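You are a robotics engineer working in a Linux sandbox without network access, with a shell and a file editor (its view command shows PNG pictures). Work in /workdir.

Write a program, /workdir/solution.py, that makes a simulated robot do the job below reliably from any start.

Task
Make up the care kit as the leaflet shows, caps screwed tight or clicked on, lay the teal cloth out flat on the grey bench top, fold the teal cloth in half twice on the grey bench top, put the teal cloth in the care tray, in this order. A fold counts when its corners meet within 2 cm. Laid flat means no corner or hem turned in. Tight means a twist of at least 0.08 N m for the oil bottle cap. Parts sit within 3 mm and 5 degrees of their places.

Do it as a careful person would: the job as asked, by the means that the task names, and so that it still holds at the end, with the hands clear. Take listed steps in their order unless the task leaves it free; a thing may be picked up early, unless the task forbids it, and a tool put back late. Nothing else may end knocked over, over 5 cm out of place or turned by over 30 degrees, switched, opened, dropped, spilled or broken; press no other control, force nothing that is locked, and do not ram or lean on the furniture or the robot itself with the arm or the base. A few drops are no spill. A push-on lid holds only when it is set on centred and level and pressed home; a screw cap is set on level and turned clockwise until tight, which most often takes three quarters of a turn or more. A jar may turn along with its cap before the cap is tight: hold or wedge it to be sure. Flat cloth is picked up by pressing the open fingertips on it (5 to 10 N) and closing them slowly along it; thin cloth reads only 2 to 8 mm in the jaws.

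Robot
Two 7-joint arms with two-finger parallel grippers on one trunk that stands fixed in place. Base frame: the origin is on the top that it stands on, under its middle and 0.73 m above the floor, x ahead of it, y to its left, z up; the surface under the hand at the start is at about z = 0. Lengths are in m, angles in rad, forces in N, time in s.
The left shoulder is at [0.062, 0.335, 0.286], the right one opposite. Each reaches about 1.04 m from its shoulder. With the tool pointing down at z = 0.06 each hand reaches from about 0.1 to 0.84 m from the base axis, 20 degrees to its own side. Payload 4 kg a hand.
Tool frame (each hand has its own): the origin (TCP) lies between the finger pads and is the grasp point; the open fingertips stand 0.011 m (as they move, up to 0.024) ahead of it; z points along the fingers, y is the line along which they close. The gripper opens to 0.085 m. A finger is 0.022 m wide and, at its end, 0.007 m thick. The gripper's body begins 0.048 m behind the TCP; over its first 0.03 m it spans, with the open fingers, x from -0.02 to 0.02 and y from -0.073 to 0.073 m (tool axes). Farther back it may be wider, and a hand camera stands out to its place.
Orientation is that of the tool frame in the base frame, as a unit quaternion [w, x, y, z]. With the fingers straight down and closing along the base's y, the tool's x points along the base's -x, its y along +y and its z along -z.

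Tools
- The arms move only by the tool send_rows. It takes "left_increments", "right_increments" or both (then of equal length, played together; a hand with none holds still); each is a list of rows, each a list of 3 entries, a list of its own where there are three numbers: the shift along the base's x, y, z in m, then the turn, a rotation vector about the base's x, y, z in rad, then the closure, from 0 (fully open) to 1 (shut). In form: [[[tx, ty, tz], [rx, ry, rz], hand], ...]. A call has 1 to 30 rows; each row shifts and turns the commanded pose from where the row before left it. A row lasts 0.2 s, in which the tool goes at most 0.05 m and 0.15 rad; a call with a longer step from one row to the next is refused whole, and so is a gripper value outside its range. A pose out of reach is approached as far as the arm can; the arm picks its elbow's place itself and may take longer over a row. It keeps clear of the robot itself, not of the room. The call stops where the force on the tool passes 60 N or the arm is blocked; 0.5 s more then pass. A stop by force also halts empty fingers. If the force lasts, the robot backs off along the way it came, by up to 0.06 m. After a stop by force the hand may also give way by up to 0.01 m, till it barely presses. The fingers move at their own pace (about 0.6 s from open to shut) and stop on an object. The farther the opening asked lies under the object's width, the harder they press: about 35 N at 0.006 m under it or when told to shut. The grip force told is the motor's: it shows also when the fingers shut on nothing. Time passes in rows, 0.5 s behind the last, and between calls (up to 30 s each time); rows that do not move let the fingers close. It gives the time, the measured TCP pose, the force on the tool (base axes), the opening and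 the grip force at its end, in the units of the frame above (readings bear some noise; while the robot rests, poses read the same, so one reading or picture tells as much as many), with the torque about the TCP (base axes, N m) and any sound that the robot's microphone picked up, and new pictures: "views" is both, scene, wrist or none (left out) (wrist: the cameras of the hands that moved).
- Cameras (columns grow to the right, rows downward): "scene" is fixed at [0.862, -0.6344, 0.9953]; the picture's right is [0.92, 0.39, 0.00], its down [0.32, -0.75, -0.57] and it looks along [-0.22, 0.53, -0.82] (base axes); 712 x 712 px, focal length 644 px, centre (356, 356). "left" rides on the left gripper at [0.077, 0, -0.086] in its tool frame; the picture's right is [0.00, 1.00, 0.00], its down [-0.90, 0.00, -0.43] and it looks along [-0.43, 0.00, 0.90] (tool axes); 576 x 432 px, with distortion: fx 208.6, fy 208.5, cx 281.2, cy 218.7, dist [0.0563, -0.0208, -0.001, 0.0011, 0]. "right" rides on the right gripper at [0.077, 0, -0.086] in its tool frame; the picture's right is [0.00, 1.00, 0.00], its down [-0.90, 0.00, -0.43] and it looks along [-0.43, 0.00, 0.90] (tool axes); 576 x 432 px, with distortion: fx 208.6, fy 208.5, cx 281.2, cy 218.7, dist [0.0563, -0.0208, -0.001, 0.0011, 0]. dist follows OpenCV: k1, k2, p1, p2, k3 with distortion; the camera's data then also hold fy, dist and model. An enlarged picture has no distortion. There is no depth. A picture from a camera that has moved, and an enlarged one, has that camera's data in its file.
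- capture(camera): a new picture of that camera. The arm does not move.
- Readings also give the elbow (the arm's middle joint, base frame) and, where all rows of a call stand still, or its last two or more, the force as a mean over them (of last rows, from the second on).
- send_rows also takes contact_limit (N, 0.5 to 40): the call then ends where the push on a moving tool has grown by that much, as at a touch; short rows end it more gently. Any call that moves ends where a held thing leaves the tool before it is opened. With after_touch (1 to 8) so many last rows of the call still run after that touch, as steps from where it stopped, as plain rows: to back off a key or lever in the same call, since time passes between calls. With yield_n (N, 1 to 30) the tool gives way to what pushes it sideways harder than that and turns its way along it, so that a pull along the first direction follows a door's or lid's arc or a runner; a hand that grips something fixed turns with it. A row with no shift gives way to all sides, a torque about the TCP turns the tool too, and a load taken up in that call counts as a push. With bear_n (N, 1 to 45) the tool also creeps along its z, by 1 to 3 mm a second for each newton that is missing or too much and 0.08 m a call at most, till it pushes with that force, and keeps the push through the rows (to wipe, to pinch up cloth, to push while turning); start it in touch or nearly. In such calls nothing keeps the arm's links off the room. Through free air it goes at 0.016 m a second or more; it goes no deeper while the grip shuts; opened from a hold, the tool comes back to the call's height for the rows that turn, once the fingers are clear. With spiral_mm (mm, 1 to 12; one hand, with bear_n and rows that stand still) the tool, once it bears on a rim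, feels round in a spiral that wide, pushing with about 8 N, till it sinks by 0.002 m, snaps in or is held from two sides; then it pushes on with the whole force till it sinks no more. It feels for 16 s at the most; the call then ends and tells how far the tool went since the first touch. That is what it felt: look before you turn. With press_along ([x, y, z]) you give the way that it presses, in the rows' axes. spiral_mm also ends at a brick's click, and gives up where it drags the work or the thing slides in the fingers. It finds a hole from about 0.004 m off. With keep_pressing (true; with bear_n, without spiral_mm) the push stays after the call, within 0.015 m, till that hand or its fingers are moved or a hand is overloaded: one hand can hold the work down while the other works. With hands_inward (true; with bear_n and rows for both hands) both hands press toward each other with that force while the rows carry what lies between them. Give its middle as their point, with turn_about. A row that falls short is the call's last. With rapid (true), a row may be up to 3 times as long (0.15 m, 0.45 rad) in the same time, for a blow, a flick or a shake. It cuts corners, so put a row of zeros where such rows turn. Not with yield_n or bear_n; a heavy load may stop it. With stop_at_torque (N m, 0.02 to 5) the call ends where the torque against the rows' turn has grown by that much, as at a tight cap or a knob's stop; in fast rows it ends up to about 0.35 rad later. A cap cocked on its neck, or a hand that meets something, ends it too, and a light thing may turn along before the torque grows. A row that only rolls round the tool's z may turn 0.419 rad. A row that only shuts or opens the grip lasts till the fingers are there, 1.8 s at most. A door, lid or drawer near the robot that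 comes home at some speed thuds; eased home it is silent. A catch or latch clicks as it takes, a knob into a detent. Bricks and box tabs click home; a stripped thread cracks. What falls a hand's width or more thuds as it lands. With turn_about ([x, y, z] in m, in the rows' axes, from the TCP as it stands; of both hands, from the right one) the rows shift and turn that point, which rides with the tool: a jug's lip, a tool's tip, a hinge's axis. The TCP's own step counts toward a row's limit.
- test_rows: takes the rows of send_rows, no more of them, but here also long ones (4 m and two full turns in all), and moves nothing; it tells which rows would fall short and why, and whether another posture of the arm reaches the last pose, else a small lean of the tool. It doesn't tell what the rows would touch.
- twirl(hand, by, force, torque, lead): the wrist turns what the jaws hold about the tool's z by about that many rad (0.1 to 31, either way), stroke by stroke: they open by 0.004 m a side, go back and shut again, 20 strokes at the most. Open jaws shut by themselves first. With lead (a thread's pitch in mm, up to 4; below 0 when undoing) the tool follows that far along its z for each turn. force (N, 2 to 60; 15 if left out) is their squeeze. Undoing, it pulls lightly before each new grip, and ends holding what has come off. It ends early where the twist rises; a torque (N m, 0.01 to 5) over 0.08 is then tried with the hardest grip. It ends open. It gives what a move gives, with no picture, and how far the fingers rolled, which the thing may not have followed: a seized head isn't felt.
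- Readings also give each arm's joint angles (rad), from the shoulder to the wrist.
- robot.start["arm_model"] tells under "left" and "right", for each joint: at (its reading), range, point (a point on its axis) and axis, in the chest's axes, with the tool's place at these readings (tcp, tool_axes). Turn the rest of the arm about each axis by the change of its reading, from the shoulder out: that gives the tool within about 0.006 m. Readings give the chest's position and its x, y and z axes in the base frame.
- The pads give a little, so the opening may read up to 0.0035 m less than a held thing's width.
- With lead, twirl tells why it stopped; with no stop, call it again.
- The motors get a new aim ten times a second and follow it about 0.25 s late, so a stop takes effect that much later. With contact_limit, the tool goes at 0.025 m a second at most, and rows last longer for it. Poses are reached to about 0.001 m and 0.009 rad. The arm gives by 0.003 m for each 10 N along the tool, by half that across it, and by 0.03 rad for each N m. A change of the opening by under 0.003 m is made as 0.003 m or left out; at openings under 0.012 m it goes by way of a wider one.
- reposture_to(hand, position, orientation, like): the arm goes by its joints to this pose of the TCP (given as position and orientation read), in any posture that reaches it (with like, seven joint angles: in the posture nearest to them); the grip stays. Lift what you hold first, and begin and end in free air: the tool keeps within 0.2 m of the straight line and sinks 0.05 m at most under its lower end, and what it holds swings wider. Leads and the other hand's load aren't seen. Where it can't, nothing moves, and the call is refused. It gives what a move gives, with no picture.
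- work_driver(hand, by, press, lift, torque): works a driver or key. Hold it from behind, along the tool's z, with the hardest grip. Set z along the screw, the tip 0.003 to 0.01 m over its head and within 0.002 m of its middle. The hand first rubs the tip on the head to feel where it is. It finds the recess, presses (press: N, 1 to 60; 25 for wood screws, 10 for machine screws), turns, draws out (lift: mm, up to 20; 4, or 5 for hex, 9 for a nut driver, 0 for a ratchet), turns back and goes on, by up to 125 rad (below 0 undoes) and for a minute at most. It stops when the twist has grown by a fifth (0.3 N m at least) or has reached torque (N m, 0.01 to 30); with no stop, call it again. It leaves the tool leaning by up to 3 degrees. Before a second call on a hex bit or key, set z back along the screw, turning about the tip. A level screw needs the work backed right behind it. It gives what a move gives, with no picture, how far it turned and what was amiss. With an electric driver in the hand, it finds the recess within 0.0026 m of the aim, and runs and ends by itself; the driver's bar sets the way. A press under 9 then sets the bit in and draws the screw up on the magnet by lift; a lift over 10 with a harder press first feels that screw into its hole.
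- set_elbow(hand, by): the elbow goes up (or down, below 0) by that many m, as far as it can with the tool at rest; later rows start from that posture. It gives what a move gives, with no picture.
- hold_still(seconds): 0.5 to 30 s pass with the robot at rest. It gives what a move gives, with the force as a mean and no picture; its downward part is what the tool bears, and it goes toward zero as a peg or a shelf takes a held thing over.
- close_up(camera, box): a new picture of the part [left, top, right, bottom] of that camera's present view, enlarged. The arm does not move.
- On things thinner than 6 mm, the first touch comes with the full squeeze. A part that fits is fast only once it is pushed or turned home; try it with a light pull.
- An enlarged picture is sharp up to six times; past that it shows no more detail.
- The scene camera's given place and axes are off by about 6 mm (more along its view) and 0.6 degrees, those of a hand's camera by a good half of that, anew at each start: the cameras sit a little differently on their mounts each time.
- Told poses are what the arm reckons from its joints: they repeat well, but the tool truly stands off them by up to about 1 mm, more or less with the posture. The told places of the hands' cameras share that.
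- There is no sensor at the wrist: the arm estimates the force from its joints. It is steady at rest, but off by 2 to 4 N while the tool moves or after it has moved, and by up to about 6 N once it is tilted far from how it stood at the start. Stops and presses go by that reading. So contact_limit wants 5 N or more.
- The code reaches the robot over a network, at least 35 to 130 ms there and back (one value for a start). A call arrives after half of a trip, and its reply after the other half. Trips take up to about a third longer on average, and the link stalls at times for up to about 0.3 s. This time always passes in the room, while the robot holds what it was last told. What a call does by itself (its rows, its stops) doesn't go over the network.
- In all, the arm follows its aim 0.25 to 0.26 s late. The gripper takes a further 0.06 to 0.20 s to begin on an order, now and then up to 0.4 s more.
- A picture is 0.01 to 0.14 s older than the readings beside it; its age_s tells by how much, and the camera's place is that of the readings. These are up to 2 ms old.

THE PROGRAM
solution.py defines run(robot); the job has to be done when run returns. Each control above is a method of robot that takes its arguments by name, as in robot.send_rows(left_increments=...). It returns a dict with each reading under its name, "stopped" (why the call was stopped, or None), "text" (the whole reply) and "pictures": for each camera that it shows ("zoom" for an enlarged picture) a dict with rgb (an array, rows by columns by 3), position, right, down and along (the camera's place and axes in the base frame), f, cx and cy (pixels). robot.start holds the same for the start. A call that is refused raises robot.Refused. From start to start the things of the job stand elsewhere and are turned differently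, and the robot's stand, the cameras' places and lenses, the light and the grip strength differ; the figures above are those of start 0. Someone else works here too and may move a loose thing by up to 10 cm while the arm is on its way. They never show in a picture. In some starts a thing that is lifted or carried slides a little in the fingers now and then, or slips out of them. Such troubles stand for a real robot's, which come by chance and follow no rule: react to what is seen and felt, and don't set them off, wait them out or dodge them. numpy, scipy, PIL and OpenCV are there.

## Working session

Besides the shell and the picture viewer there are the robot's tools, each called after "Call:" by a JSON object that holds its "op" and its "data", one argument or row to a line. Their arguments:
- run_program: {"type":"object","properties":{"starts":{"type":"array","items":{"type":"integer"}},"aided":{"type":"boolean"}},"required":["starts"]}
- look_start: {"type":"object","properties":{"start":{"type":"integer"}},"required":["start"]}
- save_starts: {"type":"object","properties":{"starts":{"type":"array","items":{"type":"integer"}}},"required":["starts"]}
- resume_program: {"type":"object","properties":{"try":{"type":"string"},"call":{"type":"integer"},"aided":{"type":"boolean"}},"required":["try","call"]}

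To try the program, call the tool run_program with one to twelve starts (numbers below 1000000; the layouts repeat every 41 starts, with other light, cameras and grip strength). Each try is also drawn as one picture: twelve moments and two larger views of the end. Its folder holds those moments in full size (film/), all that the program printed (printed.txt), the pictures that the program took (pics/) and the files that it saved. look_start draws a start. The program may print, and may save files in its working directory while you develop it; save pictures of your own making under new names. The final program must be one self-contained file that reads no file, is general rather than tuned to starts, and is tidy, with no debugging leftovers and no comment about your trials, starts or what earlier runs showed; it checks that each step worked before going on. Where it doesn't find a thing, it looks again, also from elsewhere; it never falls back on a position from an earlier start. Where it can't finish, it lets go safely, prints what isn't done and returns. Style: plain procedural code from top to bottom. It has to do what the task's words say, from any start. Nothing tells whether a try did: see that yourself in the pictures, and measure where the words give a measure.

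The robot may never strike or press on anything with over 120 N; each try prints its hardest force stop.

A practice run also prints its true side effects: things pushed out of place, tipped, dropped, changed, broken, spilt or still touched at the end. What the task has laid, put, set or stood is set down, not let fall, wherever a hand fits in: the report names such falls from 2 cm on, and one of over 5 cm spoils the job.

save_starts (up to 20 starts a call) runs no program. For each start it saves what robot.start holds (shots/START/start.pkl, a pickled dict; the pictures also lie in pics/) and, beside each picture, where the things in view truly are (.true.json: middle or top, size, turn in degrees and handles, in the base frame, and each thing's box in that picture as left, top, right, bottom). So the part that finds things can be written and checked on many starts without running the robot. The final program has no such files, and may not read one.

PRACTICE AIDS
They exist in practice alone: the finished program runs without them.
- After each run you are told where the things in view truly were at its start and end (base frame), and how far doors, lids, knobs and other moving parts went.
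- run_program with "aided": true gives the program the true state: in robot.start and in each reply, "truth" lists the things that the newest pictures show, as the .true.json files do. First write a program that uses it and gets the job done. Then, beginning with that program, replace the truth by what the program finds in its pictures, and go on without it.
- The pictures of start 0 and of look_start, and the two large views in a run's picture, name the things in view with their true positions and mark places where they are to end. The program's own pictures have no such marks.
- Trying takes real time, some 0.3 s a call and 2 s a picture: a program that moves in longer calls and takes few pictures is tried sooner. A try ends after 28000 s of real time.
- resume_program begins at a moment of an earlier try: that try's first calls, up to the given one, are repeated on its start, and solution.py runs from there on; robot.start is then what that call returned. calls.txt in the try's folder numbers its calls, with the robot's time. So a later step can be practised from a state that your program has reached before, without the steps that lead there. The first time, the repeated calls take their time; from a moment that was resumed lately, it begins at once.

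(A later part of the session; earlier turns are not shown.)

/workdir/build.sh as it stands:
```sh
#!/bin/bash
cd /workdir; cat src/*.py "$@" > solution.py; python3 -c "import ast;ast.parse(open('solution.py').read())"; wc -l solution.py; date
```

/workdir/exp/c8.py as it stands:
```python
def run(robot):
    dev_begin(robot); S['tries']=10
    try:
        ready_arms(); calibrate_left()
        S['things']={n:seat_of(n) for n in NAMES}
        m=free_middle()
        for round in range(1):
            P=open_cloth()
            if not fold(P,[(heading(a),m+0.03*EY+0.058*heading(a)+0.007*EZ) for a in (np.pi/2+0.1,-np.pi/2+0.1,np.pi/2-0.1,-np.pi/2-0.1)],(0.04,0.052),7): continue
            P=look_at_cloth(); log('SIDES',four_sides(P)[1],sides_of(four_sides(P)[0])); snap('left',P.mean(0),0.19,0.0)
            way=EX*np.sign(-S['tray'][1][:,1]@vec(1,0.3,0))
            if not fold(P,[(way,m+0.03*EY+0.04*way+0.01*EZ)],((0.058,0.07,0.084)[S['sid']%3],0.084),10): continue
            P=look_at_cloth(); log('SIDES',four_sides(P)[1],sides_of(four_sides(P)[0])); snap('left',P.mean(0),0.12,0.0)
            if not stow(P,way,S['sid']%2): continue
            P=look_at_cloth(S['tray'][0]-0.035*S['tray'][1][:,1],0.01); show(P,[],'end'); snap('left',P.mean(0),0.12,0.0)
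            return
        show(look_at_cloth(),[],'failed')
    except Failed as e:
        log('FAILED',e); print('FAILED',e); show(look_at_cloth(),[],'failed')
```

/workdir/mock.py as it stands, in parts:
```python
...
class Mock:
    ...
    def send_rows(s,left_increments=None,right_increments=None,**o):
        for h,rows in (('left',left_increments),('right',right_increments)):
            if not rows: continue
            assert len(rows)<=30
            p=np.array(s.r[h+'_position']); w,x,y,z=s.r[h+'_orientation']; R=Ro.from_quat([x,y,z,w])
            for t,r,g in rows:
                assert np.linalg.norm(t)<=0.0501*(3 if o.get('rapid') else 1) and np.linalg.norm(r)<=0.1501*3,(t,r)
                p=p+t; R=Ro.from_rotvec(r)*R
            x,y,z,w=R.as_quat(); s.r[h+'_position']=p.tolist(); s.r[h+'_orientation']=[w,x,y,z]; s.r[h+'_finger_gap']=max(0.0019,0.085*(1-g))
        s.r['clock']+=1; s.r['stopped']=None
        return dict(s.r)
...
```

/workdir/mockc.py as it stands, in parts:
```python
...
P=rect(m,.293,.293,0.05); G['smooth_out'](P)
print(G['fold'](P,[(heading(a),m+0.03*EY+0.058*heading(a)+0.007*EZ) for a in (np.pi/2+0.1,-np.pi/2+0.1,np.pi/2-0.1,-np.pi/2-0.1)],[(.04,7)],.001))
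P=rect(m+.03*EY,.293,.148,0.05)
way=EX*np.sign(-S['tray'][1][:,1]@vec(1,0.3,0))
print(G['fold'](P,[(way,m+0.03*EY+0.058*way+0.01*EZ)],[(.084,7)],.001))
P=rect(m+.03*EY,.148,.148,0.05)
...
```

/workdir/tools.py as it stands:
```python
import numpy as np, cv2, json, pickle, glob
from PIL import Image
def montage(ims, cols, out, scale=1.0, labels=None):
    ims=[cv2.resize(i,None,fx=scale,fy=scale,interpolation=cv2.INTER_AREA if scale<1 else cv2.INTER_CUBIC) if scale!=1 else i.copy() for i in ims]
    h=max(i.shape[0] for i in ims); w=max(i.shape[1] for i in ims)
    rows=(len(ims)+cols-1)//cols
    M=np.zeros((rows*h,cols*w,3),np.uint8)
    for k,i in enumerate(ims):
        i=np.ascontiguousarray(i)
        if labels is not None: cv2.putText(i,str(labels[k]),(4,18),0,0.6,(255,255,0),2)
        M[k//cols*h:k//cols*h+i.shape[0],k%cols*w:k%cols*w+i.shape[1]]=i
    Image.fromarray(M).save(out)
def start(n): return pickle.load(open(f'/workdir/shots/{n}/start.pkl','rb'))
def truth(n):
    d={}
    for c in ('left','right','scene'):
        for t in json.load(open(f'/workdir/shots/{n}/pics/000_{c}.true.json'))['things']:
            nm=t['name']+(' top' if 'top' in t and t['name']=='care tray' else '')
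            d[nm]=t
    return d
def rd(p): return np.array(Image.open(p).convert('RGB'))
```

```bash
cd /workdir && cat src/a_core.py && cat src/z_dev.py
```

```text
import itertools

import numpy as np
import cv2
from scipy import ndimage
from scipy.optimize import least_squares
from scipy.spatial.transform import Rotation

HANDS = ("left", "right")
EX, EY, EZ = np.eye(3)
OPEN = 0.085
SIDE_OF = {"left": 1, "right": -1}
S = {}


class Failed(Exception):
    """A step could not be done."""


# ---------------------------------------------------------------- geometry

def vec(*a):
    return np.array(a, float)


def norm(v):
    return float(np.linalg.norm(v))


def unit(v):
    return np.asarray(v, float) / max(norm(v), 1e-12)


def rot(v):
    return cv2.Rodrigues(np.array(v, float))[0]


def rotvec(R):
    return Rotation.from_matrix(R).as_rotvec()


def wrap(a):
    return (a + np.pi) % (2 * np.pi) - np.pi


def heading(a):
    return vec(np.cos(a), np.sin(a), 0)


def bearing(v):
    return float(np.arctan2(v[1], v[0]))


def at(p, z):
    return vec(p[0], p[1], z)


def frame(z, y):
    """Axes (as columns) with the given z and with y as near to the given one as can be."""
    z = unit(z)
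    x = unit(np.cross(y, z))
    return np.column_stack([x, np.cross(z, x), z])


def down(yaw, lean=0.0):
    """Tool pointing down, its camera looking along the heading yaw; lean swings the fingers that way."""
    return frame(-EZ * np.cos(lean) + heading(yaw) * np.sin(lean), heading(yaw + np.pi / 2))


def yaw_of(R):
    return bearing(R[:, 1]) - np.pi / 2


# ---------------------------------------------------------------- motion

def note(reply):
    """Keeps the readings of a reply, and what was heard."""
    S["heard"] += " ".join(line for line in reply.get("text", "").split("\n") if line.startswith("heard"))
    for h in HANDS:
        if h + "_position" in reply:
            w, x, y, z = reply[h + "_orientation"]
            S[h].update(p=vec(*reply[h + "_position"]), R=Rotation.from_quat([x, y, z, w]).as_matrix(),
                        gap=reply[h + "_finger_gap"], force=vec(*reply[h + "_contact_force"]),
                        q=vec(*reply[h + "_joint angles"]), squeeze=reply[h + "_grip_force"])
    return reply


def resync(h):
    """Takes the measured pose as the commanded one."""
    S[h].update(aim=S[h]["p"].copy(), aim_R=S[h]["R"].copy())


def begin(robot):
    S.update(robot=robot, first=robot.start, left={}, right={}, scene={}, things={}, placed=[], held=None, heard="")
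    note(robot.start)
    for h in HANDS:
        S[h]["grip"] = closure(S[h]["gap"])
        resync(h)


def closure(gap):
    return float(np.clip(1 - gap / OPEN, 0, 1))


def reach_of_tips(gap):
    """How far the fingertips stand ahead of the TCP."""
    return 0.024 - 0.013 * (gap / OPEN) ** 2.6


def shoulder(h):
    return vec(0.06, 0.33 * SIDE_OF[h], 0.286)


def turn_between(h, p0, R0, roll, p1, R1):
    """Splits a turn into a swing of the tool's z and a roll round it that the last wrist joint allows."""
    axis = np.cross(R0[:, 2], R1[:, 2])
    swing = unit(axis) * np.arctan2(norm(axis), R0[:, 2] @ R1[:, 2])
    twist = float(rotvec((rot(swing) @ R0).T @ R1)[2])
    swept = wrap(bearing(p1 - 0.31 * R1[:, 2] - shoulder(h)) - bearing(p0 - 0.31 * R0[:, 2] - shoulder(h)))
    ends = [(roll + SIDE_OF[h] * (t + swept), t) for t in (twist, twist - 2 * np.pi, twist + 2 * np.pi)]
    end, twist = min(ends, key=lambda e: 20 * max(0, abs(e[0]) - 3.0) + abs(e[1]))
    return swing, twist, end


def roll_along(h, poses):
    """The largest angle of the last wrist joint, and all its turning, on a way through these poses."""
    p, R, roll = S[h]["aim"], S[h]["aim_R"], S[h]["q"][6]
    most, turns = 0.0, []
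    for p1, R1 in poses:
        _, twist, roll = turn_between(h, p, R, roll, p1, R1)
        p, R, most = p1, R1, max(most, abs(roll))
        turns.append(abs(twist))
    return most, turns


def arm_span(h, p, R):
    """From the shoulder to the wrist."""
    return norm(p - 0.31 * R[:, 2] - shoulder(h))


def leaned(h, p, R, axis=None, span=0.69):
    """The axes R, leaned no more than it takes to reach p with a bent elbow."""
    if axis is None:
        axis = unit(np.cross(p - shoulder(h), EZ))
    options = [rot(axis * a) @ R for a in sorted(np.radians(np.arange(-40, 41, 2)), key=abs)]
    return min(options, key=lambda option: max(arm_span(h, p, option), span))


def rows_for(legs, coarse=False):
    """Poses for legs such as {"left": (position, axes, gap), "speed": m a second}; None keeps what is."""
    hands = [h for h in HANDS if any(h in leg for leg in legs)]
    state = {h: [S[h]["aim"], S[h]["aim_R"], S[h]["grip"], S[h]["q"][6]] for h in hands}
    poses = {h: [] for h in hands}
    for leg in legs:
        parts, n = {}, leg.get("rows", 1)
        for h in hands:
            p0, R0, g0, roll = state[h]
            p1, R1, gap = (tuple(leg.get(h, ())) + (None,) * 3)[:3]
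            p1, R1 = (p0 if p1 is None else vec(*p1)), (R0 if R1 is None else R1)
            g1 = g0 if gap is None else closure(gap)
            swing, twist, roll = turn_between(h, p0, R0, roll, p1, R1)
            n = max(n, norm(p1 - p0) / (0.2 * leg.get("speed", 0.24)), np.hypot(norm(swing), twist) / 0.147)
            parts[h], state[h] = (p0, p1, R0, swing, twist, g0, g1), [p1, R1, g1, roll]
        n = int(np.ceil(min(n / 6, 4) if coarse else n - 1e-6))
        for h, (p0, p1, R0, swing, twist, g0, g1) in parts.items():
            for t in np.arange(1, n + 1) / n:
                g = g0 + t * (g1 - g0) if leg.get("ease") else g1
                poses[h].append((p0 + t * (p1 - p0), rot(t * swing) @ R0 @ rot(EZ * t * twist), g))
    return poses


def increments(poses):
    rows = {}
    for h, path in poses.items():
        before = [(S[h]["aim"], S[h]["aim_R"], 0)] + path
        rows[h + "_increments"] = [[(p - p0).tolist(), rotvec(R @ R0.T).tolist(), float(np.clip(g, 0, 1))]
                                   for (p0, R0, _), (p, R, g) in zip(before, path)]
    return rows


def reachable(*legs):
    try:
        text = S["robot"].test_rows(**increments(rows_for(legs, coarse=True)))["text"]
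    except S["robot"].Refused as refusal:
        text = "fall short " + str(refusal)
    trace("test", text)
    return "fall short" not in text


def miss(h):
    """How far the hand is from its commanded pose, a turn counting as the way it makes 0.15 m off."""
    return max(norm(S[h]["p"] - S[h]["aim"]), 0.15 * norm(rotvec(S[h]["R"] @ S[h]["aim_R"].T)))


def move(*legs, **options):
    """Plays the legs one after the other; gives the last reply, with "done" if nothing stopped them."""
    poses = rows_for(legs)
    count = len(next(iter(poses.values())))
    for first in range(0, count, 30):
        part = {h: path[first:first + 30] for h, path in poses.items()}
        reply = note(S["robot"].send_rows(**increments(part), **options))
        for h, path in part.items():
            S[h].update(zip(("aim", "aim_R", "grip"), path[-1]))
        if not reply["stopped"] and "bear_n" not in options and max(map(miss, part)) > 0.003:
            reply = note(S["robot"].send_rows(**increments({h: path[-1:] for h, path in part.items()})))
        reply["done"] = not reply["stopped"] and ("bear_n" in options or max(map(miss, part)) < 0.014)
        trace("move", reply, poses)
        for h in part:
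            if reply["stopped"] or "bear_n" in options or (miss(h) > 0.002 and norm(S[h]["force"]) < 8):
                resync(h)
        if not reply["done"]:
            break
    return reply


def done(reply):
    return reply["done"]


def go(h, p=None, R=None, gap=None, speed=0.24, **options):
    return move({h: (p, R, gap), "speed": speed}, **options)


# ---------------------------------------------------------------- pictures

def view_of(camera, pic):
    """A picture with its camera's place, corrected by what is known of the mount."""
    v = dict(rgb=pic["rgb"], camera=camera, f=pic["f"], fy=pic.get("fy", pic["f"]), cx=pic["cx"], cy=pic["cy"],
             dist=pic.get("dist"), told_p=vec(*pic["position"]),
             told_R=Rotation.from_matrix(np.column_stack([pic["right"], pic["down"], pic["along"]])).as_matrix())
    if camera in HANDS:
        v.update(tcp=S[camera]["p"].copy(), tool=S[camera]["R"].copy(), gap=S[camera]["gap"])
    return mounted(v, S[camera].get("mount", np.zeros(6)))


def mounted(v, mount):
    return dict(v, p=v["told_p"] + v["told_R"] @ mount[:3], R=v["told_R"] @ rot(mount[3:]))


def project(v, points):
    q = (np.asarray(points, float) - v["p"]) @ v["R"]
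    z = np.maximum(q[..., 2], 1e-3)
    x, y = q[..., 0] / z, q[..., 1] / z
    if v["dist"] is not None:
        k1, k2, p1, p2, _ = v["dist"]
        r2 = np.minimum(x * x + y * y, 3.0)
        s = 1 + k1 * r2 + k2 * r2 * r2
        x, y = x * s + 2 * p1 * x * y + p2 * (r2 + 2 * x * x), y * s + p1 * (r2 + 2 * y * y) + 2 * p2 * x * y
    return np.stack([v["f"] * x + v["cx"] - 0.5, v["fy"] * y + v["cy"] - 0.5], -1)


def ray(v, pixel):
    return unit(v["R"] @ vec((pixel[0] + 0.5 - v["cx"]) / v["f"], (pixel[1] + 0.5 - v["cy"]) / v["fy"], 1))


def camera_now(camera):
    """The camera's whole view as it stands now, without a picture."""
    first = S["first"]
    v = view_of(camera, first["pictures"][camera])
    if camera in HANDS:
        w, x, y, z = first[camera + "_orientation"]
        turn = S[camera]["R"] @ Rotation.from_quat([x, y, z, w]).as_matrix().T
        v["told_p"] = S[camera]["p"] + turn @ (v["told_p"] - vec(*first[camera + "_position"]))
        v["told_R"] = turn @ v["told_R"]
    return mounted(v, np.zeros(6))


def snap(camera, centre, radius, height=None):
    """An enlarged picture of a ball round centre, or of a drum of that half height."""
    v = camera_now(camera)
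    if height is None:
        across = frame(centre - v["p"], v["R"][:, 1])
        rim = [centre + radius * across @ heading(a) for a in np.arange(12) * np.pi / 6]
    else:
        rim = [centre + radius * heading(a) + EZ * z for a in np.arange(12) * np.pi / 6 for z in (-height, height)]
    uv = project(v, rim)
    size = vec(v["rgb"].shape[1], v["rgb"].shape[0])
    low, high = np.clip(uv.min(0), 0, size), np.clip(uv.max(0), 0, size)
    half = np.minimum(np.maximum((high - low) / 2, size / 12), size / 2)
    middle = np.clip((low + high) / 2, half, size - half)
    box = [int(round(b)) for b in (*(middle - half), *(middle + half))]
    reply = note(S["robot"].close_up(camera=camera, box=box))
    v = view_of(camera, reply["pictures"]["zoom"])
    trace("snap", reply, v)
    return v


def hand_for_eye(h, eye, R):
    """Where the TCP has to be for the hand's camera to be at eye."""
    return vec(*eye) - R @ vec(0.077, 0, -0.086)


def plan_view(v, centre, half, z=0.0, pitch=0.001, image=None):
    """The picture redrawn on the level z: rows run along x, columns along y. Also gives what was in view."""
    n = int(round(2 * half / pitch))
    steps = (np.arange(n) + 0.5) * pitch - half
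    x, y = np.meshgrid(centre[0] + steps, centre[1] + steps, indexing="ij")
    uv = project(v, np.stack([x, y, np.full_like(x, z)], -1)).astype(np.float32)
    image = v["rgb"] if image is None else image
    seen = cv2.remap(np.ones(image.shape[:2], np.uint8), uv[..., 0], uv[..., 1], cv2.INTER_NEAREST) > 0
    return cv2.remap(image, uv[..., 0], uv[..., 1], cv2.INTER_LINEAR), seen

# ---- development helpers
import time, pickle, os
from PIL import Image
T0=time.time(); CNT=[0]; TRUTH={}
def fmt(x):
    if isinstance(x,np.ndarray): return str(np.round(x,4).tolist())
    if isinstance(x,(float,np.floating)): return str(round(float(x),4))
    if isinstance(x,(list,tuple)): return '('+' '.join(fmt(y) for y in x)+')'
    if isinstance(x,dict): return '{'+' '.join(str(k)+':'+fmt(y) for k,y in x.items())+'}'
    return str(x)
def log(*a):
    with open('log.txt','a') as f: f.write(' '.join(fmt(x) for x in a)+'\n')
def keep_truth(reply):
    for t in reply.get('truth') or []:
        TRUTH[t['name']+(' top' if 'top' in t and t['name']=='care tray' else '')]=t
def trace(kind,*a):
    if kind=='move':
        reply,poses=a; off={h:miss(h)>0.014 for h in poses}
        keep_truth(reply)
        extra=reply['text'].split('chest axes')[1].split('\n',1)[1:]
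        log('  mv t=%.1f w=%d'%(reply['clock'],time.time()-T0),*[(h[0],len(poses[h]),S[h]['p'],'e',np.round(1000*(S[h]['p']-S[h]['aim']),1),'gap',S[h]['gap'],S[h]['squeeze'],'F',S[h]['force'],'q7',S[h]['q'][6],'OFF' if off[h] else '') for h in poses],*[e[:400].replace('\n',' ') for e in extra if not e.startswith('stops so far') or reply['stopped']])
    elif kind=='snap':
        reply,v=a
        keep_truth(reply)
        CNT[0]+=1; v['id']=CNT[0]
        ok,buf=cv2.imencode('.png',v['rgb'][...,::-1]); open('v%03d.png'%CNT[0],'wb').write(buf.tobytes())
        pickle.dump(dict({k:x for k,x in v.items() if k!='rgb'},truth=dict(TRUTH)),open('v%03d.pkl'%CNT[0],'wb'))
        log('  snap',CNT[0],v['camera'])
    elif kind=='test':
        if 'every row' not in a[0]: log('  test',a[0][:330].replace('\n',' '))
    elif kind=='found':
        n=a[0]; t=TRUTH.get(TN[n])
        if n not in S['things']: log('NOTFOUND',*a)
        else:
            c,R=S['things'][n]
            log('found',n,a[1],middle_of(n,c,R),'tilt %.1f yaw %.0f'%(np.degrees(np.arccos(min(1,R[2,2]))),np.degrees(bearing(R[:,0]))),*(('err',np.round(1000*(middle_of(n,c,R)-t['centre']),1),t['tilt'],t['yaw']) if t else ()))
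    elif kind=='survey':
        log('SURVEY t=%d'%(time.time()-T0),[(n,np.round(np.array(off_seat(n))*(1000,1000,57),1)) for n in S['placed'][-1:] if n in S['things']])
    elif kind=='img':
        Image.fromarray(a[1]).save('d%03d_%s.png'%(CNT[0],a[0]))
    else: log(kind,*a)
IDS={(0.4754, 0.432, 0.3127): 0, (0.3919, 0.5143, 0.3505): 1, (0.4647, 0.5045, 0.2773): 2, (0.3949, 0.3744, 0.3131): 3, (0.4372, 0.4503, 0.3449): 4, (0.4168, 0.3496, 0.292): 5, (0.4627, 0.4927, 0.2627): 6, (0.4794, 0.5658, 0.2987): 7, (0.442, 0.4768, 0.2466): 8, (0.4069, 0.477, 0.3294): 9, (0.4994, 0.4907, 0.326): 10, (0.4241, 0.5352, 0.335): 11, (0.4317, 0.4536, 0.2793): 12, (0.516, 0.4579, 0.2992): 13, (0.4185, 0.4665, 0.3023): 14, (0.4406, 0.4909, 0.2819): 15, (0.4945, 0.5117, 0.2654): 16, (0.4664, 0.5258, 0.2838): 17, (0.2601, 0.7613, 0.2477): 18, (0.4245, 0.4613, 0.2662): 19, (0.4976, 0.4952, 0.251): 20, (0.4447, 0.4432, 0.2562): 21, (0.3929, 0.427, 0.3225): 22, (0.4583, 0.5027, 0.334): 23, (0.4159, 0.4688, 0.2643): 24, (0.4575, 0.5974, 0.2679): 25, (0.4112, 0.4731, 0.278): 26, (0.3949, 0.4362, 0.3239): 27, (0.4059, 0.4524, 0.288): 28, (0.3978, 0.3708, 0.3398): 29}
def start_id(): return IDS.get(tuple(S["robot"].start["left_position"]),-1)

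def dev_begin(robot):
    if 'left_position' not in robot.start or 'right_position' not in robot.start: robot.start.update(robot.hold_still(seconds=0.5))
    begin(robot); keep_truth(robot.start); S['sid']=start_id()
    if not all(c in (robot.start.get('pictures') or {}) for c in ('left','right','scene')):
        pics={}
        for c in ('left','right','scene'):
            r=note(robot.capture(camera=c)); pics[c]=r['pictures'][c]; keep_truth(r)
        S['first']=dict(note(robot.hold_still(seconds=0.5)),pictures=pics)
    for h in HANDS:
        if S[h]['gap']<0.012: S[h]['grip']=1.0
def show(P,marks=(),text=''):
    v=S['dbg']; centre=at(P.mean(0),0); centre=free_middle() if centre[1]<0.15 else centre; half=0.24
    img,_=plan_view(v,centre,half,0.003); img=np.clip(img*(130/max(np.median(img[img>0]),1)),0,255).astype(np.uint8)
    def px(k): q=((vec(*k[:2])-centre[:2]+half)*1000).astype(int); return int(q[1]),int(q[0])
    t=TRUTH.get('teal cloth'); text='%d %s A%.2f'%(S['sid'],text,spread(P))
    for q in P[::6]: cv2.circle(img,px(q),1,(255,255,255),-1)
    if t:
        for i,k in enumerate(t['own_corners']):
            cv2.circle(img,px(k),4,(255,0,0),2); cv2.putText(img,'%d'%i,(px(k)[0]+5,px(k)[1]),0,0.8,(255,255,0),2)
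        C=np.array(t['own_corners']); d=np.sort([norm(C[i]-C[j]) for i in range(4) for j in range(i)])
        log('TRUTH',text,t['lies_open'],t['top_z'],'pairs',np.round(1000*d),t['own_corners']); text+=' o%.2f'%(t['lies_open'])
    for m in marks: cv2.circle(img,px(m),9,(255,255,255),3)
    img=np.ascontiguousarray(img[20:460]); cv2.putText(img,text,(3,435),0,0.9,(255,255,255),2)
    S['shown']=S.get('shown',0)+1
    trace('img','%02d_plan'%S['shown'],img)
def drawn(v,name,c,R):
    img=v['rgb'].copy(); P,n=edges_of(name)(c,R,v)
    for u in project(v,c+P@R.T):
        if in_picture(v,u): img[int(round(u[1])),int(round(u[0]))]=(0,255,0)
    return img
TN={OIL:'worktop oil bottle',SOAP:'wood soap bottle',TIN:'beeswax tin',OIL_CAP:'oil bottle cap',SOAP_CAP:'soap bottle cap',LID:'beeswax tin lid'}

def run_no():
    import re
    m=re.findall(r'(\d\d\d)_',os.getcwd()); return int(m[-1]) if m else -1
```

```bash
cd /workdir && sed -i "s/s.r\[h+'_finger_gap'\]=max(0.0019,0.085\*(1-g))/s.r[h+'_finger_gap']=max(0.0019,0.085*(1-g)); s.r[h+'_grip_force']=10.0 if g>0.96 else 0.0/" mock.py && python3 - <<'E'
import re
s=open('mockc.py').read()
s=s.replace("[(.04,7)],.001))","(.04,.052),7))").replace("[(.084,7)],.001))","(.084,),10))")
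open('mockc.py','w').write(s)
E
./build.sh exp/c8.py; time python3 mockc.py 1.6 0; grep -v "  mv" tmp/mock/log.txt | cut -c1-200 | head -70
```

```text
1762 solution.py
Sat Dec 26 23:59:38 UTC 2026
the cloth would not lie flat
True
True
True True
2.464238166809082
  snap 1 left
  snap 2 left
FLAT 0.036 0.2042 [0.0941, 0.2468, 0.0445, 0.2422] [0.0201, 0.0001, 0.0119, 0.0096] 0.0321
STROKE 0.1618 [99.0, -9.0, -192.0, 193.0] 0.1771 [-1.0, -0.0, -0.0]
GAPS (0.002 0.002) (10.0 10.0) 0.052 7
SPAN 0.155 0.3 0.3 [0.0, 0.0, 0.0] [0.0, 0.0, 0.0]
  snap 3 scene
  snap 4 left
FLAT 0.036 0.4893 [0.2185, 0.2615, 0.3368, 0.0782] [0.0011, 0.0088, 0.0316, 0.0031] 0.0256
STROKE 1.2371 [142.0, -52.0, -128.0, 232.0] 0.1722 [-1.0, -0.0, -0.0]
GAPS (0.002 0.002) (10.0 10.0) 0.04 7
SPAN 0.155 0.3 0.3 [0.0, 0.0, 0.0] [0.0, 0.0, 0.0]
  snap 5 scene
  snap 6 left
FLAT 0.036 0.7806 [0.26, 0.2434, 0.2917, 0.2537] [0.0432, 0.0252, 0.0129, 0.0094] 0.0319
NOSTROKE 0
NOSTROKE 0
NOSTROKE 0
NOSTROKE 0
STROKE 0.4031 [113.0, -23.0, -157.0, 203.0] 0.2229 [1.0, 0.0, 0.0]
GAPS (0.002 0.002) (10.0 10.0) 0.04 7
  snap 7 scene
  snap 8 left
FLAT 0.036 0.7805 [0.259, 0.2427, 0.2928, 0.2567] [0.0449, 0.0239, 0.0129, 0.0103] 0.0328
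NOSTROKE 0
NOSTROKE 0
NOSTROKE 0
NOSTROKE 0
NOSTROKE 0
NOSTROKE 0
STROKE 0.4286 [86.0, 4.0, -83.0, 367.0] 0.1627 [-1.0, -0.0, -0.0]
GAPS (0.002 0.002) (10.0 10.0) 0.04 7
SPAN 0.155 0.2218 0.2218 [0.0, 0.0, 0.0] [0.0, 0.0, 0.0]
  snap 9 scene
  snap 10 left
FLAT 0.036 0.9451 [0.2856, 0.2901, 0.2869, 0.2849] [0.0148, 0.0163, 0.0029, 0.0019] 0.0121
FLAT 0.036 0.9451 [0.2856, 0.2901, 0.2869, 0.2849] [0.0148, 0.0163, 0.0029, 0.0019] 0.0121
SMOOTH 0.0321
  snap 11 left
FLAT 0.036 0.3564 [0.2684, 0.1042, 0.3119, 0.1199] [0.0044, 0.0354, 0.0149, 0.0221] 0.0257
FLAT 0.0095 0.3564 [0.2684, 0.1042, 0.3119, 0.1199] [0.0044, 0.0354, 0.0149, 0.0221] 0.0257
GAPS (0.002) (10.0) 0.052 7
  snap 12 left
FLAT 0.036 0.2847 [0.1817, 0.1583, 0.1391, 0.1698] [0.0256, 0.0011, 0.01, 0.0038] 0.0179
STROKE 0.3414 [90.0, -0.0, -53.0, 175.0] 0.15 [-1.0, -0.0, -0.0]
GAPS (0.002 0.002) (10.0 10.0) 0.052 7
SPAN 0.15 0.3 0.3 [0.0, 0.0, 0.0] [0.0, 0.0, 0.0]
  snap 13 scene
STROKE 2.1562 [93.0, 81.0, -267.0, 93.0] 0.257 [-0.0998, -0.995, 0.0]
GAPS (0.002 0.002) (10.0 10.0) 0.04 7
  snap 14 scene
STROKE 0.41 [93.0, -3.0, -87.0, 93.0] 0.112 [1.0, 0.0, 0.0]
GAPS (0.002 0.002) (10.0 10.0) 0.084 10
  snap 15 scene
STROKE 0.3954 [93.0, -1.0, -87.0, 93.0] 0.112 [0.9996, 0.0292, -0.0]
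GAPS (0.002 0.002) (10.0 10.0) 0.064 10
  snap 16 scene
  snap 17 scene
STROKE 0.3954 [93.0, -1.0, -87.0, 93.0] 0.112 [0.9996, 0.0292, -0.0]
GAPS (0.002 0.002) (10.0 10.0) 0.054 10
  snap 18 scene
  snap 19 scene
real	0m3.003s
user	0m2.941s
sys	0m0.197s
```

```bash
cd /workdir && cat src/bb_kit.py
```

```text
# ---------------------------------------------------------------- keeping clear

LOW = {OIL: 0.056, SOAP: 0.046, TIN: 0.0205, OIL_CAP: 0.003, SOAP_CAP: 0.004, LID: 0.0025}
BITE_OF = {OIL: 0.012, SOAP: 0.012, TIN: 0.007, OIL_CAP: 0.007, SOAP_CAP: 0.007, LID: 0.006}
BEARS_AT = {OIL: 0.006, SOAP: 0.006, TIN: 0.006, OIL_CAP: 0.0085, SOAP_CAP: 0.005, LID: 0.005}


def hand_points(gap):
    """Points on the fingers, the gripper's body, its camera and the wrist, in the tool's frame."""
    tip, half = reach_of_tips(gap), gap / 2
    fingers = [(x, s * (half + y), tip - back)
               for back, wide, thick in ((0, 0.011, 0.007), (0.012, 0.011, 0.012), (0.024, 0.011, 0.014), (0.036, 0.014, 0.024),
                                         (0.048, 0.02, 0.034))
               for x in (-wide, 0, wide) for y in (0, thick) for s in (-1, 1)]
    body = [(x, y, z) for x in (-0.02, 0.02) for y in np.linspace(-0.073, 0.073, 9) for z in (-0.048, -0.075)]
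    camera = block((55, 80, 102), (-17, 17), (-73, -110)), block((50, 78), (-48, -16, 16, 48), (-130, -170))
    wrist = rings((-80, 43), (-130, 47), (-190, 48), (-250, 48), (-320, 60))[::4]
    return np.vstack([fingers, body, *camera, wrist])


def off_box(points, c, R, low, high):
    q = (points - c) @ R
    out = np.maximum(vec(*low) - q, q - vec(*high))
    return np.linalg.norm(np.maximum(out, 0), axis=-1) + np.minimum(out.max(-1), 0)


def room(points, but=()):
    """The least distance from these points to anything that stands on the bench or beside it."""
    level = np.eye(3)
    boxes = [(0 * EZ, level, (0, 0.4, 0), (0.367, 0.77, 0.062)), (0 * EZ, level, (0, 0.42, 0), (0.345, 0.75, 0.13)),
             (vec(0.358, 0, 0), rot(-0.63 * EY), (-0.1, -0.11, 0), (0, 0.38, 0.34)),
             (0 * EZ, level, (0.69, 0.65, 0.28), (0.9, 0.9, 0.34))]
    if "board" in S and "board" not in but:
        boxes.append((*S["board"], (-0.125, -0.065, 0), (0.125, 0.065, 0.008)))
    if "tray" not in but:
        boxes += [(*S["tray"], low / 1000, high / 1000) for low, high in (
            (vec(-99, 59, 0), vec(99, 135, 24.4)), (vec(-99, -135, 0), vec(99, 59, 6)), (vec(-99, -135, 0), vec(-93, 59, 30)),
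            (vec(93, -135, 0), vec(99, 59, 30)), (vec(-99, -135, 0), vec(99, -129, 30)))]
    gaps = [off_box(points, *box).min() for box in boxes] + [points[..., 2].min() + 0.004 * ("bench" in but)]
    for name, (c, R) in S["things"].items():
        if name not in but:
            q, r = (points - c) @ R, RADIUS[name]
            if name != OIL:
                q = np.stack([np.hypot(q[..., 0], q[..., 1]), 0 * q[..., 0], q[..., 2]], -1)
            gaps.append(off_box(q, 0 * EZ, level, (-r, -r, 0), (r, r, HEIGHT[name])).min())
    return min(gaps)


def strain(h, p, R):
    """0 for a pose that is easy to reach, 1 at the edge of the reach."""
    span = arm_span(h, p, R)
    return max(0, (span - 0.66) / 0.055, (0.36 - span) / 0.07) ** 2


def travel(p, R, gap=None):
    """Takes the left hand to a pose by the lowest way that passes clear, going round things while it carries a part."""
    start, R0, load = S["left"]["aim"], S["left"]["aim_R"], S["held"]
    points, stops = hand_points(max(S["left"]["gap"], gap or 0)), []
    if load:
        points = np.vstack([points, S["grip"][0] + np.vstack(PIECES[load])[::3] @ S["grip"][1].T])
        stops = [c + far * heading(a) for c, far in ((p, 0.08), ((start + p) / 2, 0.09)) for a in np.arange(8) * np.pi / 4]
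        stops = [q for q in stops if 0.41 < q[0] < 0.68 and (in_compartment(q) or S["tray"][0][1] < q[1] < 0.66)]
    turning, ways = 0.3 * roll_along("left", [(p, R)])[1][0], []
    for z, stop, turn_at in itertools.product(np.arange(min(start[2], p[2]), 0.33, 0.012), [p] + stops, (1, 3)):
        high = max(z, p[2])
        corners = np.array([start, at(start, max(z, start[2])), at(stop, high if stop is p else z), at(stop, high), at(p, high), p])
        lengths = np.linalg.norm(np.diff(corners, axis=0), axis=1)
        lengths[turn_at] = max(lengths[turn_at], turning)
        ways.append((lengths @ (corners[1:, 2] + corners[:-1, 2]), corners[1:], [R0] * turn_at + [R] * (5 - turn_at)))
    for _, corners, axes in sorted(ways, key=lambda way: way[0]):
        legs = [{"left": (q, leaned("left", q, A) if q[2] > p[2] else A, gap), "speed": 0.18} for q, A in zip(corners, axes)]
        swept = rows_for(legs[:1] + [dict(leg, speed=0.08) for leg in legs[1:4]])["left"][len(rows_for(legs[:1])["left"]) - 1:]
        if room(np.array([q + points @ A.T for q, A, _ in swept]), [load]) > 0.011:
            break
    trace("WAY", corners[:4])
    return done(move(*[part for leg in legs for part in (leg, {})][:-1]))


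# ---------------------------------------------------------------- looking for the parts

def look_round(h, centre, stations, radius):
    """Pictures of a spot from places round it, taken in the order that suits the wrist."""
    if abs(wrap(yaw_of(S[h]["R"]) - stations[-1][3])) < abs(wrap(yaw_of(S[h]["R"]) - stations[0][3])):
        stations = stations[::-1]
    views = []
    if S[h]["p"][2] < 0.2:
        go(h, at(S[h]["p"], 0.22), down(yaw_of(S[h]["R"])) if S[h]["p"][2] > 0.12 else None)
    for x, y, z, yaw in stations:
        p = hand_for_eye(h, centre + vec(x, y, z), down(yaw))
        go(h, p, leaned(h, p, down(yaw)), None if S["held"] else OPEN)
        views.append(snap(h, centre, radius, 0.0))
    return views


def look_over_goods(shift):
    stations = ((-0.1, 0, 0.4, 0), (-0.02, 0.15, 0.4, -np.pi / 2), (0.07, 0, 0.4, -np.pi), (-0.02, -0.16, 0.4, -1.5 * np.pi))
    return look_round("left", GOODS + shift * EY, stations, 0.28)


def calibrate_left():
    """Finds the tray, and from its edges as seen from far and near the camera's true place on the hand."""
    for shift in (0, -0.16, 0.08):
        views = look_over_goods(shift)
        set_white(views)
        if find_tray(views, np.zeros(6)):
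            near = [(*(0.04 * heading(yaw))[:2], 0.22, yaw) for yaw in (-0.25 * np.pi, -0.75 * np.pi, -1.25 * np.pi)]
            views += look_round("left", S["tray"][0], near, 0.18)
            if keep_tray(*fit_tray(*S["tray"], views, S["left"]["mount"])):
                return
    raise Failed("the tray was not found")


def off_seat(name):
    """How far a part is beside its place, how far above it, and how far it leans."""
    c, R = S["things"][name]
    off = middle_of(name, c, R) - middle_of(name, *seat_of(name))
    return norm(off[:2]), off[2], np.arccos(min(R[2, 2], 1))


def is_home(name):
    beside, above, lean = off_seat(name)
    return beside < 0.003 and abs(above) < 0.002 and lean < 0.08 + 0.06 * (name in CLOSES)


def survey():
    """Finds the tray, the board and the parts anew, and looks again from elsewhere while something is missing."""
    missing = ["tray"]
    for shift in (0, 0.08, -0.16, -0.4):
        views = look_over_goods(shift)
        if "tray" in missing:
            if not find_tray(views):
                continue
            board = rectangle(views, "board", 0.008)
            if board:
                S["board"] = board[0], rot(EZ * board[1])
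            missing = [name for name in (LID, OIL_CAP, SOAP_CAP, OIL, TIN, SOAP) if name != S["held"]]
        for name in missing:
            capped = any(CLOSES.get(cap) == name and off_seat(cap)[0] < 0.015 for cap in S["things"])
            if not (capped and name in S["placed"]):
                find_part(name, views)
        missing = [name for name in missing if name not in S["things"]]
        if not missing:
            break
    trace("survey")
    if missing:
        raise Failed("not found: " + ", ".join(missing))
    S["placed"] = [name for name in S["placed"] if is_home(name)]


def follow(name):
    """Looks whether a loose part is still where it was, and takes its place anew from close by."""
    c, R = S["things"][name]
    v = snap("left", middle_of(name, c, R), 0.5 * np.hypot(HEIGHT[name], 2 * RADIUS[name]) + 0.012)
    upright = R[2, 2] > 0.9999
    loose = (0.004, 0.004, 1e-4, 1e-3, 1e-3, 0.1) if upright else (0.001, 0.001, 0.001, 0.01, 0.01, 0.02)
    c1, R1, merit = fit_part(name, c, R, [v], (0.004, 0.003, 0.002, 0.001, 0.001), loose)
    trace("FOLLOW", name, merit, 1000 * (c1 - c), np.degrees(rotvec(R1 @ R.T)))
    S["things"][name] = c1, R1
    return merit > 0.7


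# ---------------------------------------------------------------- making up the kit

def grasp_on(name, side, lean, low, short):
    """The tool's pose in a part's own frame."""
    R = down(side, lean)
    hold = low + BITE_OF[name] * np.cos(lean) + 0.011 * abs(np.sin(lean))
    bite = BITE_OF[name]
    if abs(lean) > 1:
        hold, bite = (low - 0.008 if name in (OIL, SOAP) else HEIGHT[name] / 2), 0.007
    return hold * EZ - (reach_of_tips(2 * RADIUS[name]) - bite + short) * R[:, 2], R


def tool_for(c, R):
    """The tool's pose that brings the part in the hand to the pose c, R."""
    axes = R @ S["grip"][1].T
    return c - axes @ S["grip"][0], axes


def ways_to_set(name, grasp, aside, before=()):
    """Poses for a part held in this grasp, on its seat or aside in the tray's compartment, the easiest first."""
    points, ways = grasp[0] + hand_points(2 * RADIUS[name] + 0.008) @ grasp[1].T, []
    stance = np.eye(3)
    if aside and grasp[1][2, 2] > -0.6:
        up = -unit(grasp[1][:, 2] * (1, 1, 0))
        stance = np.array([-EZ, np.cross(up, -EZ), up])
    for yaw in np.arange(0, 2 * np.pi, np.pi / 2 if name == OIL and not aside else np.pi / 12):
        c, R = seat_of(name)[0], S["tray"][1] @ rot(EZ * yaw) @ stance
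        if aside:
            c = S["tray"][0] + S["tray"][1] @ vec(0, -0.04, 0.006) - at(R[:, 2], 0) * HEIGHT[name] / 2
            c = c + EZ * RADIUS[name] * (R[2, 2] < 0.5)
        p, axes = c + R @ grasp[0], R @ grasp[1]
        clear = room(c + points @ R.T, (name, "tray", CLOSES.get(name)))
        most, turns = roll_along("left", [*before, (p, axes)])
        cost = 3 * strain("left", p + 0.035 * EZ, axes) + 300 * max(0, 0.012 - clear) + 0.06 * sum(turns) + 2 * max(0, most - 2.6)
        if aside:
            cost += 2 + (R[2, 2] < 0.5) * (5 + 3 * strain("left", c + 0.04 * (EZ + R[:, 2]), frame(-R[:, 2] - EZ, np.cross(R[:, 2], EZ))))
        elif name in CLOSES:
            cost += 0.5 * (axes[:, 1] @ S["tray"][1][:, 0]) ** 2 + 20 * max(0, 0.9 + axes[2, 2])
        else:
            cost += 0.9 * min(1, 3 * abs(np.sin(yaw) if name == OIL else wrap(yaw)))
        ways.append((cost, c, R))
    return sorted(ways, key=lambda way: way[0])


def ways_to_take(name):
    """Grasps that keep clear of all else, each with its cost and the opening to come in with."""
    c, R = S["things"][name]
    width, ways = 2 * RADIUS[name], []
    mine = [name, CLOSES.get(name)] if off_seat(name)[0] < 0.02 else [name]
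    sides = np.arange(4) * np.pi / 2 if name == OIL else bearing(np.cross(R[2], EZ)) + np.arange(24) * np.pi / 12
    lows = (LOW[name], LOW[name] - 0.02) if name in (OIL, SOAP) else (LOW[name],)
    leans = np.radians([0, 12, -12, 24, -24, 36, -36, 48, -48, 90, -90, 132, -132])
    for lean, side, low in itertools.product(leans, sides, lows):
        axes = R @ down(side, lean)
        tilt = np.arccos(min(-axes[2, 2], 1))
        if tilt > 0.96 or (low < LOW[name] and abs(lean) < 0.8):
            continue
        for short, slack in ((0, 0.02), (0, 0.009), (0.003, 0.02), (0.003, 0.009)):
            grasp = grasp_on(name, side, lean, low, short)
            p = c + R @ grasp[0]
            points = p + np.vstack([hand_points(width + slack), hand_points(width)[:60]]) @ axes.T
            clear = min(room(points, (*mine, "bench", "board")), room(points - 0.04 * axes[:, 2], mine), room(points, mine) + 0.004)
            if clear > 0.001:
                cost = min(lean ** 2 + 1.2 * abs(lean), 1.7) + 0.7 * tilt ** 2 + 0.7 * axes[2, 1] ** 2 + 150 * short + 20 * (LOW[name] - low)
                cost += 3 * strain("left", p - 0.06 * axes[:, 2], axes) + 500 * max(0, 0.006 - clear) + 20 * max(0, 0.02 - clear)
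                ways.append((cost + 20 * (0.02 - slack), grasp, width + slack))
            if clear > 0.005:
                break
    return sorted(ways, key=lambda way: way[0])


def plan_grasp(name):
    """The grasp and opening that suit both taking a part and setting it down; and whether it has to go aside first."""
    c, R = S["things"][name]
    plans = []
    for cost, grasp, gap in ways_to_take(name):
        if len(plans) > 8 and cost > min(plan[0] for plan in plans):
            break
        pose = c + R @ grasp[0], R @ grasp[1]
        for aside in (False, True) if grasp[1][2, 2] < -0.6 else (True,):
            futile = aside and in_compartment(c) and abs(R[2, 2] - (grasp[1][2, 2] < -0.6)) < 0.05
            plans.append((cost + 4 * futile + ways_to_set(name, grasp, aside, [pose])[0][0], grasp, gap, aside, pose))
    for cost, grasp, gap, aside, (p, axes) in sorted(plans, key=lambda plan: plan[0])[:8]:
        if reachable({"left": (p - 0.06 * axes[:, 2], axes)}, {"left": (p,)}):
            trace("PLAN", name, cost, np.degrees(np.arccos(-grasp[1][2, 2])), gap, aside, axes[:, 2], np.degrees(yaw_of(axes)))
            return grasp, gap, aside
    raise Failed("there is no way to take the " + name)


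def holding(name):
    return abs(S["left"]["gap"] - 2 * RADIUS[name] + 0.002) < 0.005


def let_go(name, by=0.075):
    """Opens the left hand a little and draws it back along its fingers."""
    go("left", gap=2 * RADIUS[name] + 0.01)
    go("left", S["left"]["p"] - by * S["left"]["R"][:, 2], speed=0.15)
    S["held"] = None


def take(name, grasp, gap):
    depth = ((np.vstack(PIECES[name]) - grasp[0]) @ -grasp[1][:, 2]).max()
    for back in (depth + 0.085, depth + 0.04, 0):
        c, R = S["things"][name]
        axes = R @ grasp[1]
        p = c + R @ grasp[0] - back * axes[:, 2]
        if back > depth + 0.05:
            arrived = travel(p, leaned("left", p, axes), gap)
        else:
            arrived = done(go("left", p, axes, speed=0.15 if back else 0.1))
        if not arrived or (back and not follow(name)):
            go("left", S["left"]["p"] - 0.05 * S["left"]["R"][:, 2])
            return False
    go("left", gap=0.0)
    trace("GRIP", name, S["left"]["gap"], S["left"]["force"])
    if not holding(name):
        let_go(name)
        return False
    p, axes = S["left"]["p"], S["left"]["R"]
    own = frame(axes.T @ R[:, 2] * (1, 0, 1), grasp[1][1])
    height = (p - c) @ R[:, 2]
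    S["grip"] = axes.T @ (c + R[:, 2] * height - p) * (1, 0, 1) - own[:, 2] * height, own
    S["held"] = name
    del S["things"][name]
    return True


def in_hand():
    return S["left"]["p"] + S["left"]["R"] @ S["grip"][0], S["left"]["R"] @ S["grip"][1]


def check_grip(name):
    """Looks how the part sits in the fingers; only a clear slide is let change more than its sideways place."""
    c, R = in_hand()
    v = snap("left", middle_of(name, c, R), 0.5 * np.hypot(HEIGHT[name], 2 * RADIUS[name]) + 0.012)
    across = abs(R.T @ S["left"]["R"][:, 1]) * (1, 1, 0)
    fine = (0.003, 0.002, 0.001, 0.0007)
    near = fit_part(name, c, R, [v], (0.004, *fine), (0.003, 0.003, 0.0003, 1e-5, 1e-5, 0.005))
    loose = (*(0.008 - 0.006 * across), *(0.005 + 0.15 * across))
    free = max((fit_part(name, c - drop * EZ, R, [v], (0.006, 0.004, *fine), loose) for drop in (0, 0.006, 0.012)), key=lambda t: t[2])
    shift = norm(middle_of(name, *free[:2]) - middle_of(name, *near[:2]))
    tilt = HEIGHT[name] * norm(free[1][:, 2] - R[:, 2])
    slid = free[2] > near[2] + 0.2 and max(shift, tilt) > 0.003
    trace("INHAND", name, near[2], 1000 * (near[0] - c), free[2], 1000 * (free[0] - c), np.degrees(rotvec(free[1] @ R.T)), slid)
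    c, R, _ = free if slid else near
    trace("img", "hand", drawn(v, name, c, R))
    S["grip"] = S["left"]["R"].T @ (c - S["left"]["p"]), S["left"]["R"].T @ R


def steer(c, R):
    """Brings the part in the hand to a pose, making up for what the arm falls short by."""
    p, axes = tool_for(c, R)
    left = S["left"]
    go("left", left["aim"] + p - left["p"], axes @ left["R"].T @ left["aim_R"], speed=0.1)


def best_way(name, aside):
    return ways_to_set(name, (-S["grip"][1].T @ S["grip"][0], S["grip"][1].T), aside)[0][1:]


def set_aside(name):
    """Sets the part in the hand down in the tray's compartment, from where it can be taken anew."""
    c, R = best_way(name, True)
    if travel(*tool_for(c + 0.035 * EZ, R)):
        go("left", S["left"]["aim"] - 0.045 * EZ, contact_limit=6)
    S["things"][name] = in_hand()
    let_go(name)


def push_down(force, rows=8, **options):
    """Pushes straight down with a force for a while, and eases off again."""
    move({"left": (), "rows": rows}, bear_n=force, press_along=[0, 0, -1], **options)
    go("left", S["left"]["p"] + EZ * 0.00025 * max(S["left"]["force"][2], 0))
    resync("left")


def clicked():
    return "snap" in S["heard"] or "click" in S["heard"]


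def set_in(name):
    """Carries the part in the hand to its place and lowers it till it bears; tells whether it went in."""
    own = S["tray"][1].T @ best_way(name, False)[1]
    depth = SUNK.get(name, RIM - 0.006)

    def above(height):
        return seat_of(name)[0] + EZ * (depth + height), S["tray"][1] @ own

    def went_in():
        trace("DEPTH", name, 1000 * (in_hand()[0] - seat_of(name)[0]))
        return in_hand()[0][2] - seat_of(name)[0][2] < BEARS_AT[name] or clicked()

    if not travel(*tool_for(*above(0.018))) or not holding(name):
        return False
    check_grip(name)
    S["things"][name] = in_hand()
    v = snap("left", at(seat_of(name)[0], RIM), 0.11, 0.0)
    old=S["tray"][0]
    seen = keep_tray(*fit(tray_edges, *S["tray"], [v], (0.004, 0.003, 0.002, 0.001, 0.0007), (0.005, 0.005, 0.0003, 1e-4, 1e-4, 0.03)))
    trace("MOVED", 1000*(S["tray"][0]-old))
    del S["things"][name]
    if not seen:
        survey()
        return False
    for height in (0.005, 0.003):
        steer(*above(height))
    trace("AIM", 1000 * (in_hand()[0] - above(height)[0]), np.degrees(rotvec(in_hand()[1] @ above(0)[1].T)))
    S["heard"] = ""
    go("left", S["left"]["aim"] - EZ * (depth + 0.006), contact_limit=8)
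    if holding(name) and not went_in():
        push_down(10, 2, spiral_mm=2.5)
    if holding(name) and not went_in():
        go("left", S["left"]["p"] + 0.02 * EZ, speed=0.1)
        return False
    return holding(name)


def press_home(name):
    """Presses a cap that sits on its container home with the shut fingertips."""
    top = seat_of(name)[0] + EZ * (HEIGHT[name] + reach_of_tips(0))
    if not travel(top + 0.015 * EZ, down(yaw_of(S["left"]["R"])), 0.0):
        return False
    S["heard"] = ""
    go("left", top - 0.004 * EZ, contact_limit=6)
    for force in (20, 36):
        if not clicked():
            push_down(force)
    height = S["left"]["p"][2] - top[2]
    trace("PRESS", name, clicked(), 1000 * height)
    go("left", S["left"]["p"] + 0.04 * EZ)
    return clicked() or height < 0.001


def screw_tight():
    """Takes the oil bottle's cap from straight above and turns it till the twist rises."""
    cap = middle_of(OIL_CAP, *S["things"][OIL_CAP])
    p = cap + EZ * (grasp_on(OIL_CAP, 0, 0, LOW[OIL_CAP], 0)[0][2] - HEIGHT[OIL_CAP] / 2)
    R, gap = down(yaw_of(S["left"]["R"])), 2 * RADIUS[OIL_CAP] + 0.01
    if norm(S["left"]["p"] - p) > 0.03 and not travel(p + 0.04 * EZ, R, gap):
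        return False
    go("left", p, R, gap, speed=0.1)
    to_go = 2 * np.pi * off_seat(OIL_CAP)[1] / 0.003
    for by in (float(np.clip(to_go, 1.5, 11.5)), 1.5, 1.5, 1.5, 1.5, 1.5):
        reply = note(S["robot"].twirl(hand="left", by=by, force=20, torque=0.13, lead=3))
        resync("left")
        S["left"]["grip"] = closure(S["left"]["gap"])
        trace("TWIRL", reply["fingers rolled"], reply["stopped"], S["left"]["p"])
        if reply["stopped"]:
            break
    let_go(OIL_CAP)
    return "twist" in (reply["stopped"] or "")


def put_in_place(name):
    """One go at a part; tells whether it felt as it should."""
    beside, above, lean = off_seat(name)
    if name in CLOSES and beside < 0.003 and above < BEARS_AT[name] and lean < 0.14:
        return screw_tight() if name == OIL_CAP else press_home(name)
    grasp, gap, aside = plan_grasp(name)
    if not take(name, grasp, gap):
        return False
    if aside or not any(holding(name) and set_in(name) for _ in range(3)):
        set_aside(name) if holding(name) else let_go(name)
        return False
    S["things"][name] = in_hand()
    if name == OIL_CAP:
        S["things"][name] = at(seat_of(name)[0], min(in_hand()[0][2], seat_of(name)[0][2] + 0.006)), seat_of(name)[1]
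        go("left", gap=2 * RADIUS[name] + 0.01)
        return screw_tight()
    if name in CLOSES and not clicked():
        push_down(17)
    let_go(name)
    return name not in CLOSES or clicked() or press_home(name)


def by_joints(h):
    """Takes an arm by its joints to an easy posture on its own side."""
    x, y, z, w = Rotation.from_matrix(down(-np.pi)).as_quat()
    try:
        note(S["robot"].reposture_to(hand=h, position=[0.5, 0.42 * SIDE_OF[h], 0.33], orientation=[w, x, y, z],
                                     like=[0.4, 0.4, 0.5, 1.5, -0.2, 1.3, 0.3]))
    except S["robot"].Refused as refusal:
        trace("REFUSED", str(refusal))
    resync(h)


def ready_arms():
    move({h: (at(S[h]["p"], 0.33), None, OPEN) for h in HANDS}, {"right": (vec(0.45, -0.22, 0.33), down(-np.pi / 2))})
    if abs(S["left"]["q"][0] - 0.5) > 0.8 or S["left"]["q"][6] > 0:
        by_joints("left")


def make_kit():
    """Stands the containers in their pockets and closes them; each part counts once it is both felt and seen home."""
    calibrate_left()
    for _ in range(24):
        survey()
        todo = [name for name in (TIN, OIL, SOAP, OIL_CAP, SOAP_CAP, LID) if name not in S["placed"]]
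        if not todo:
            return
        if put_in_place(todo[0]):
            S["placed"].append(todo[0])
    raise Failed("not in place: " + ", ".join(todo))
```

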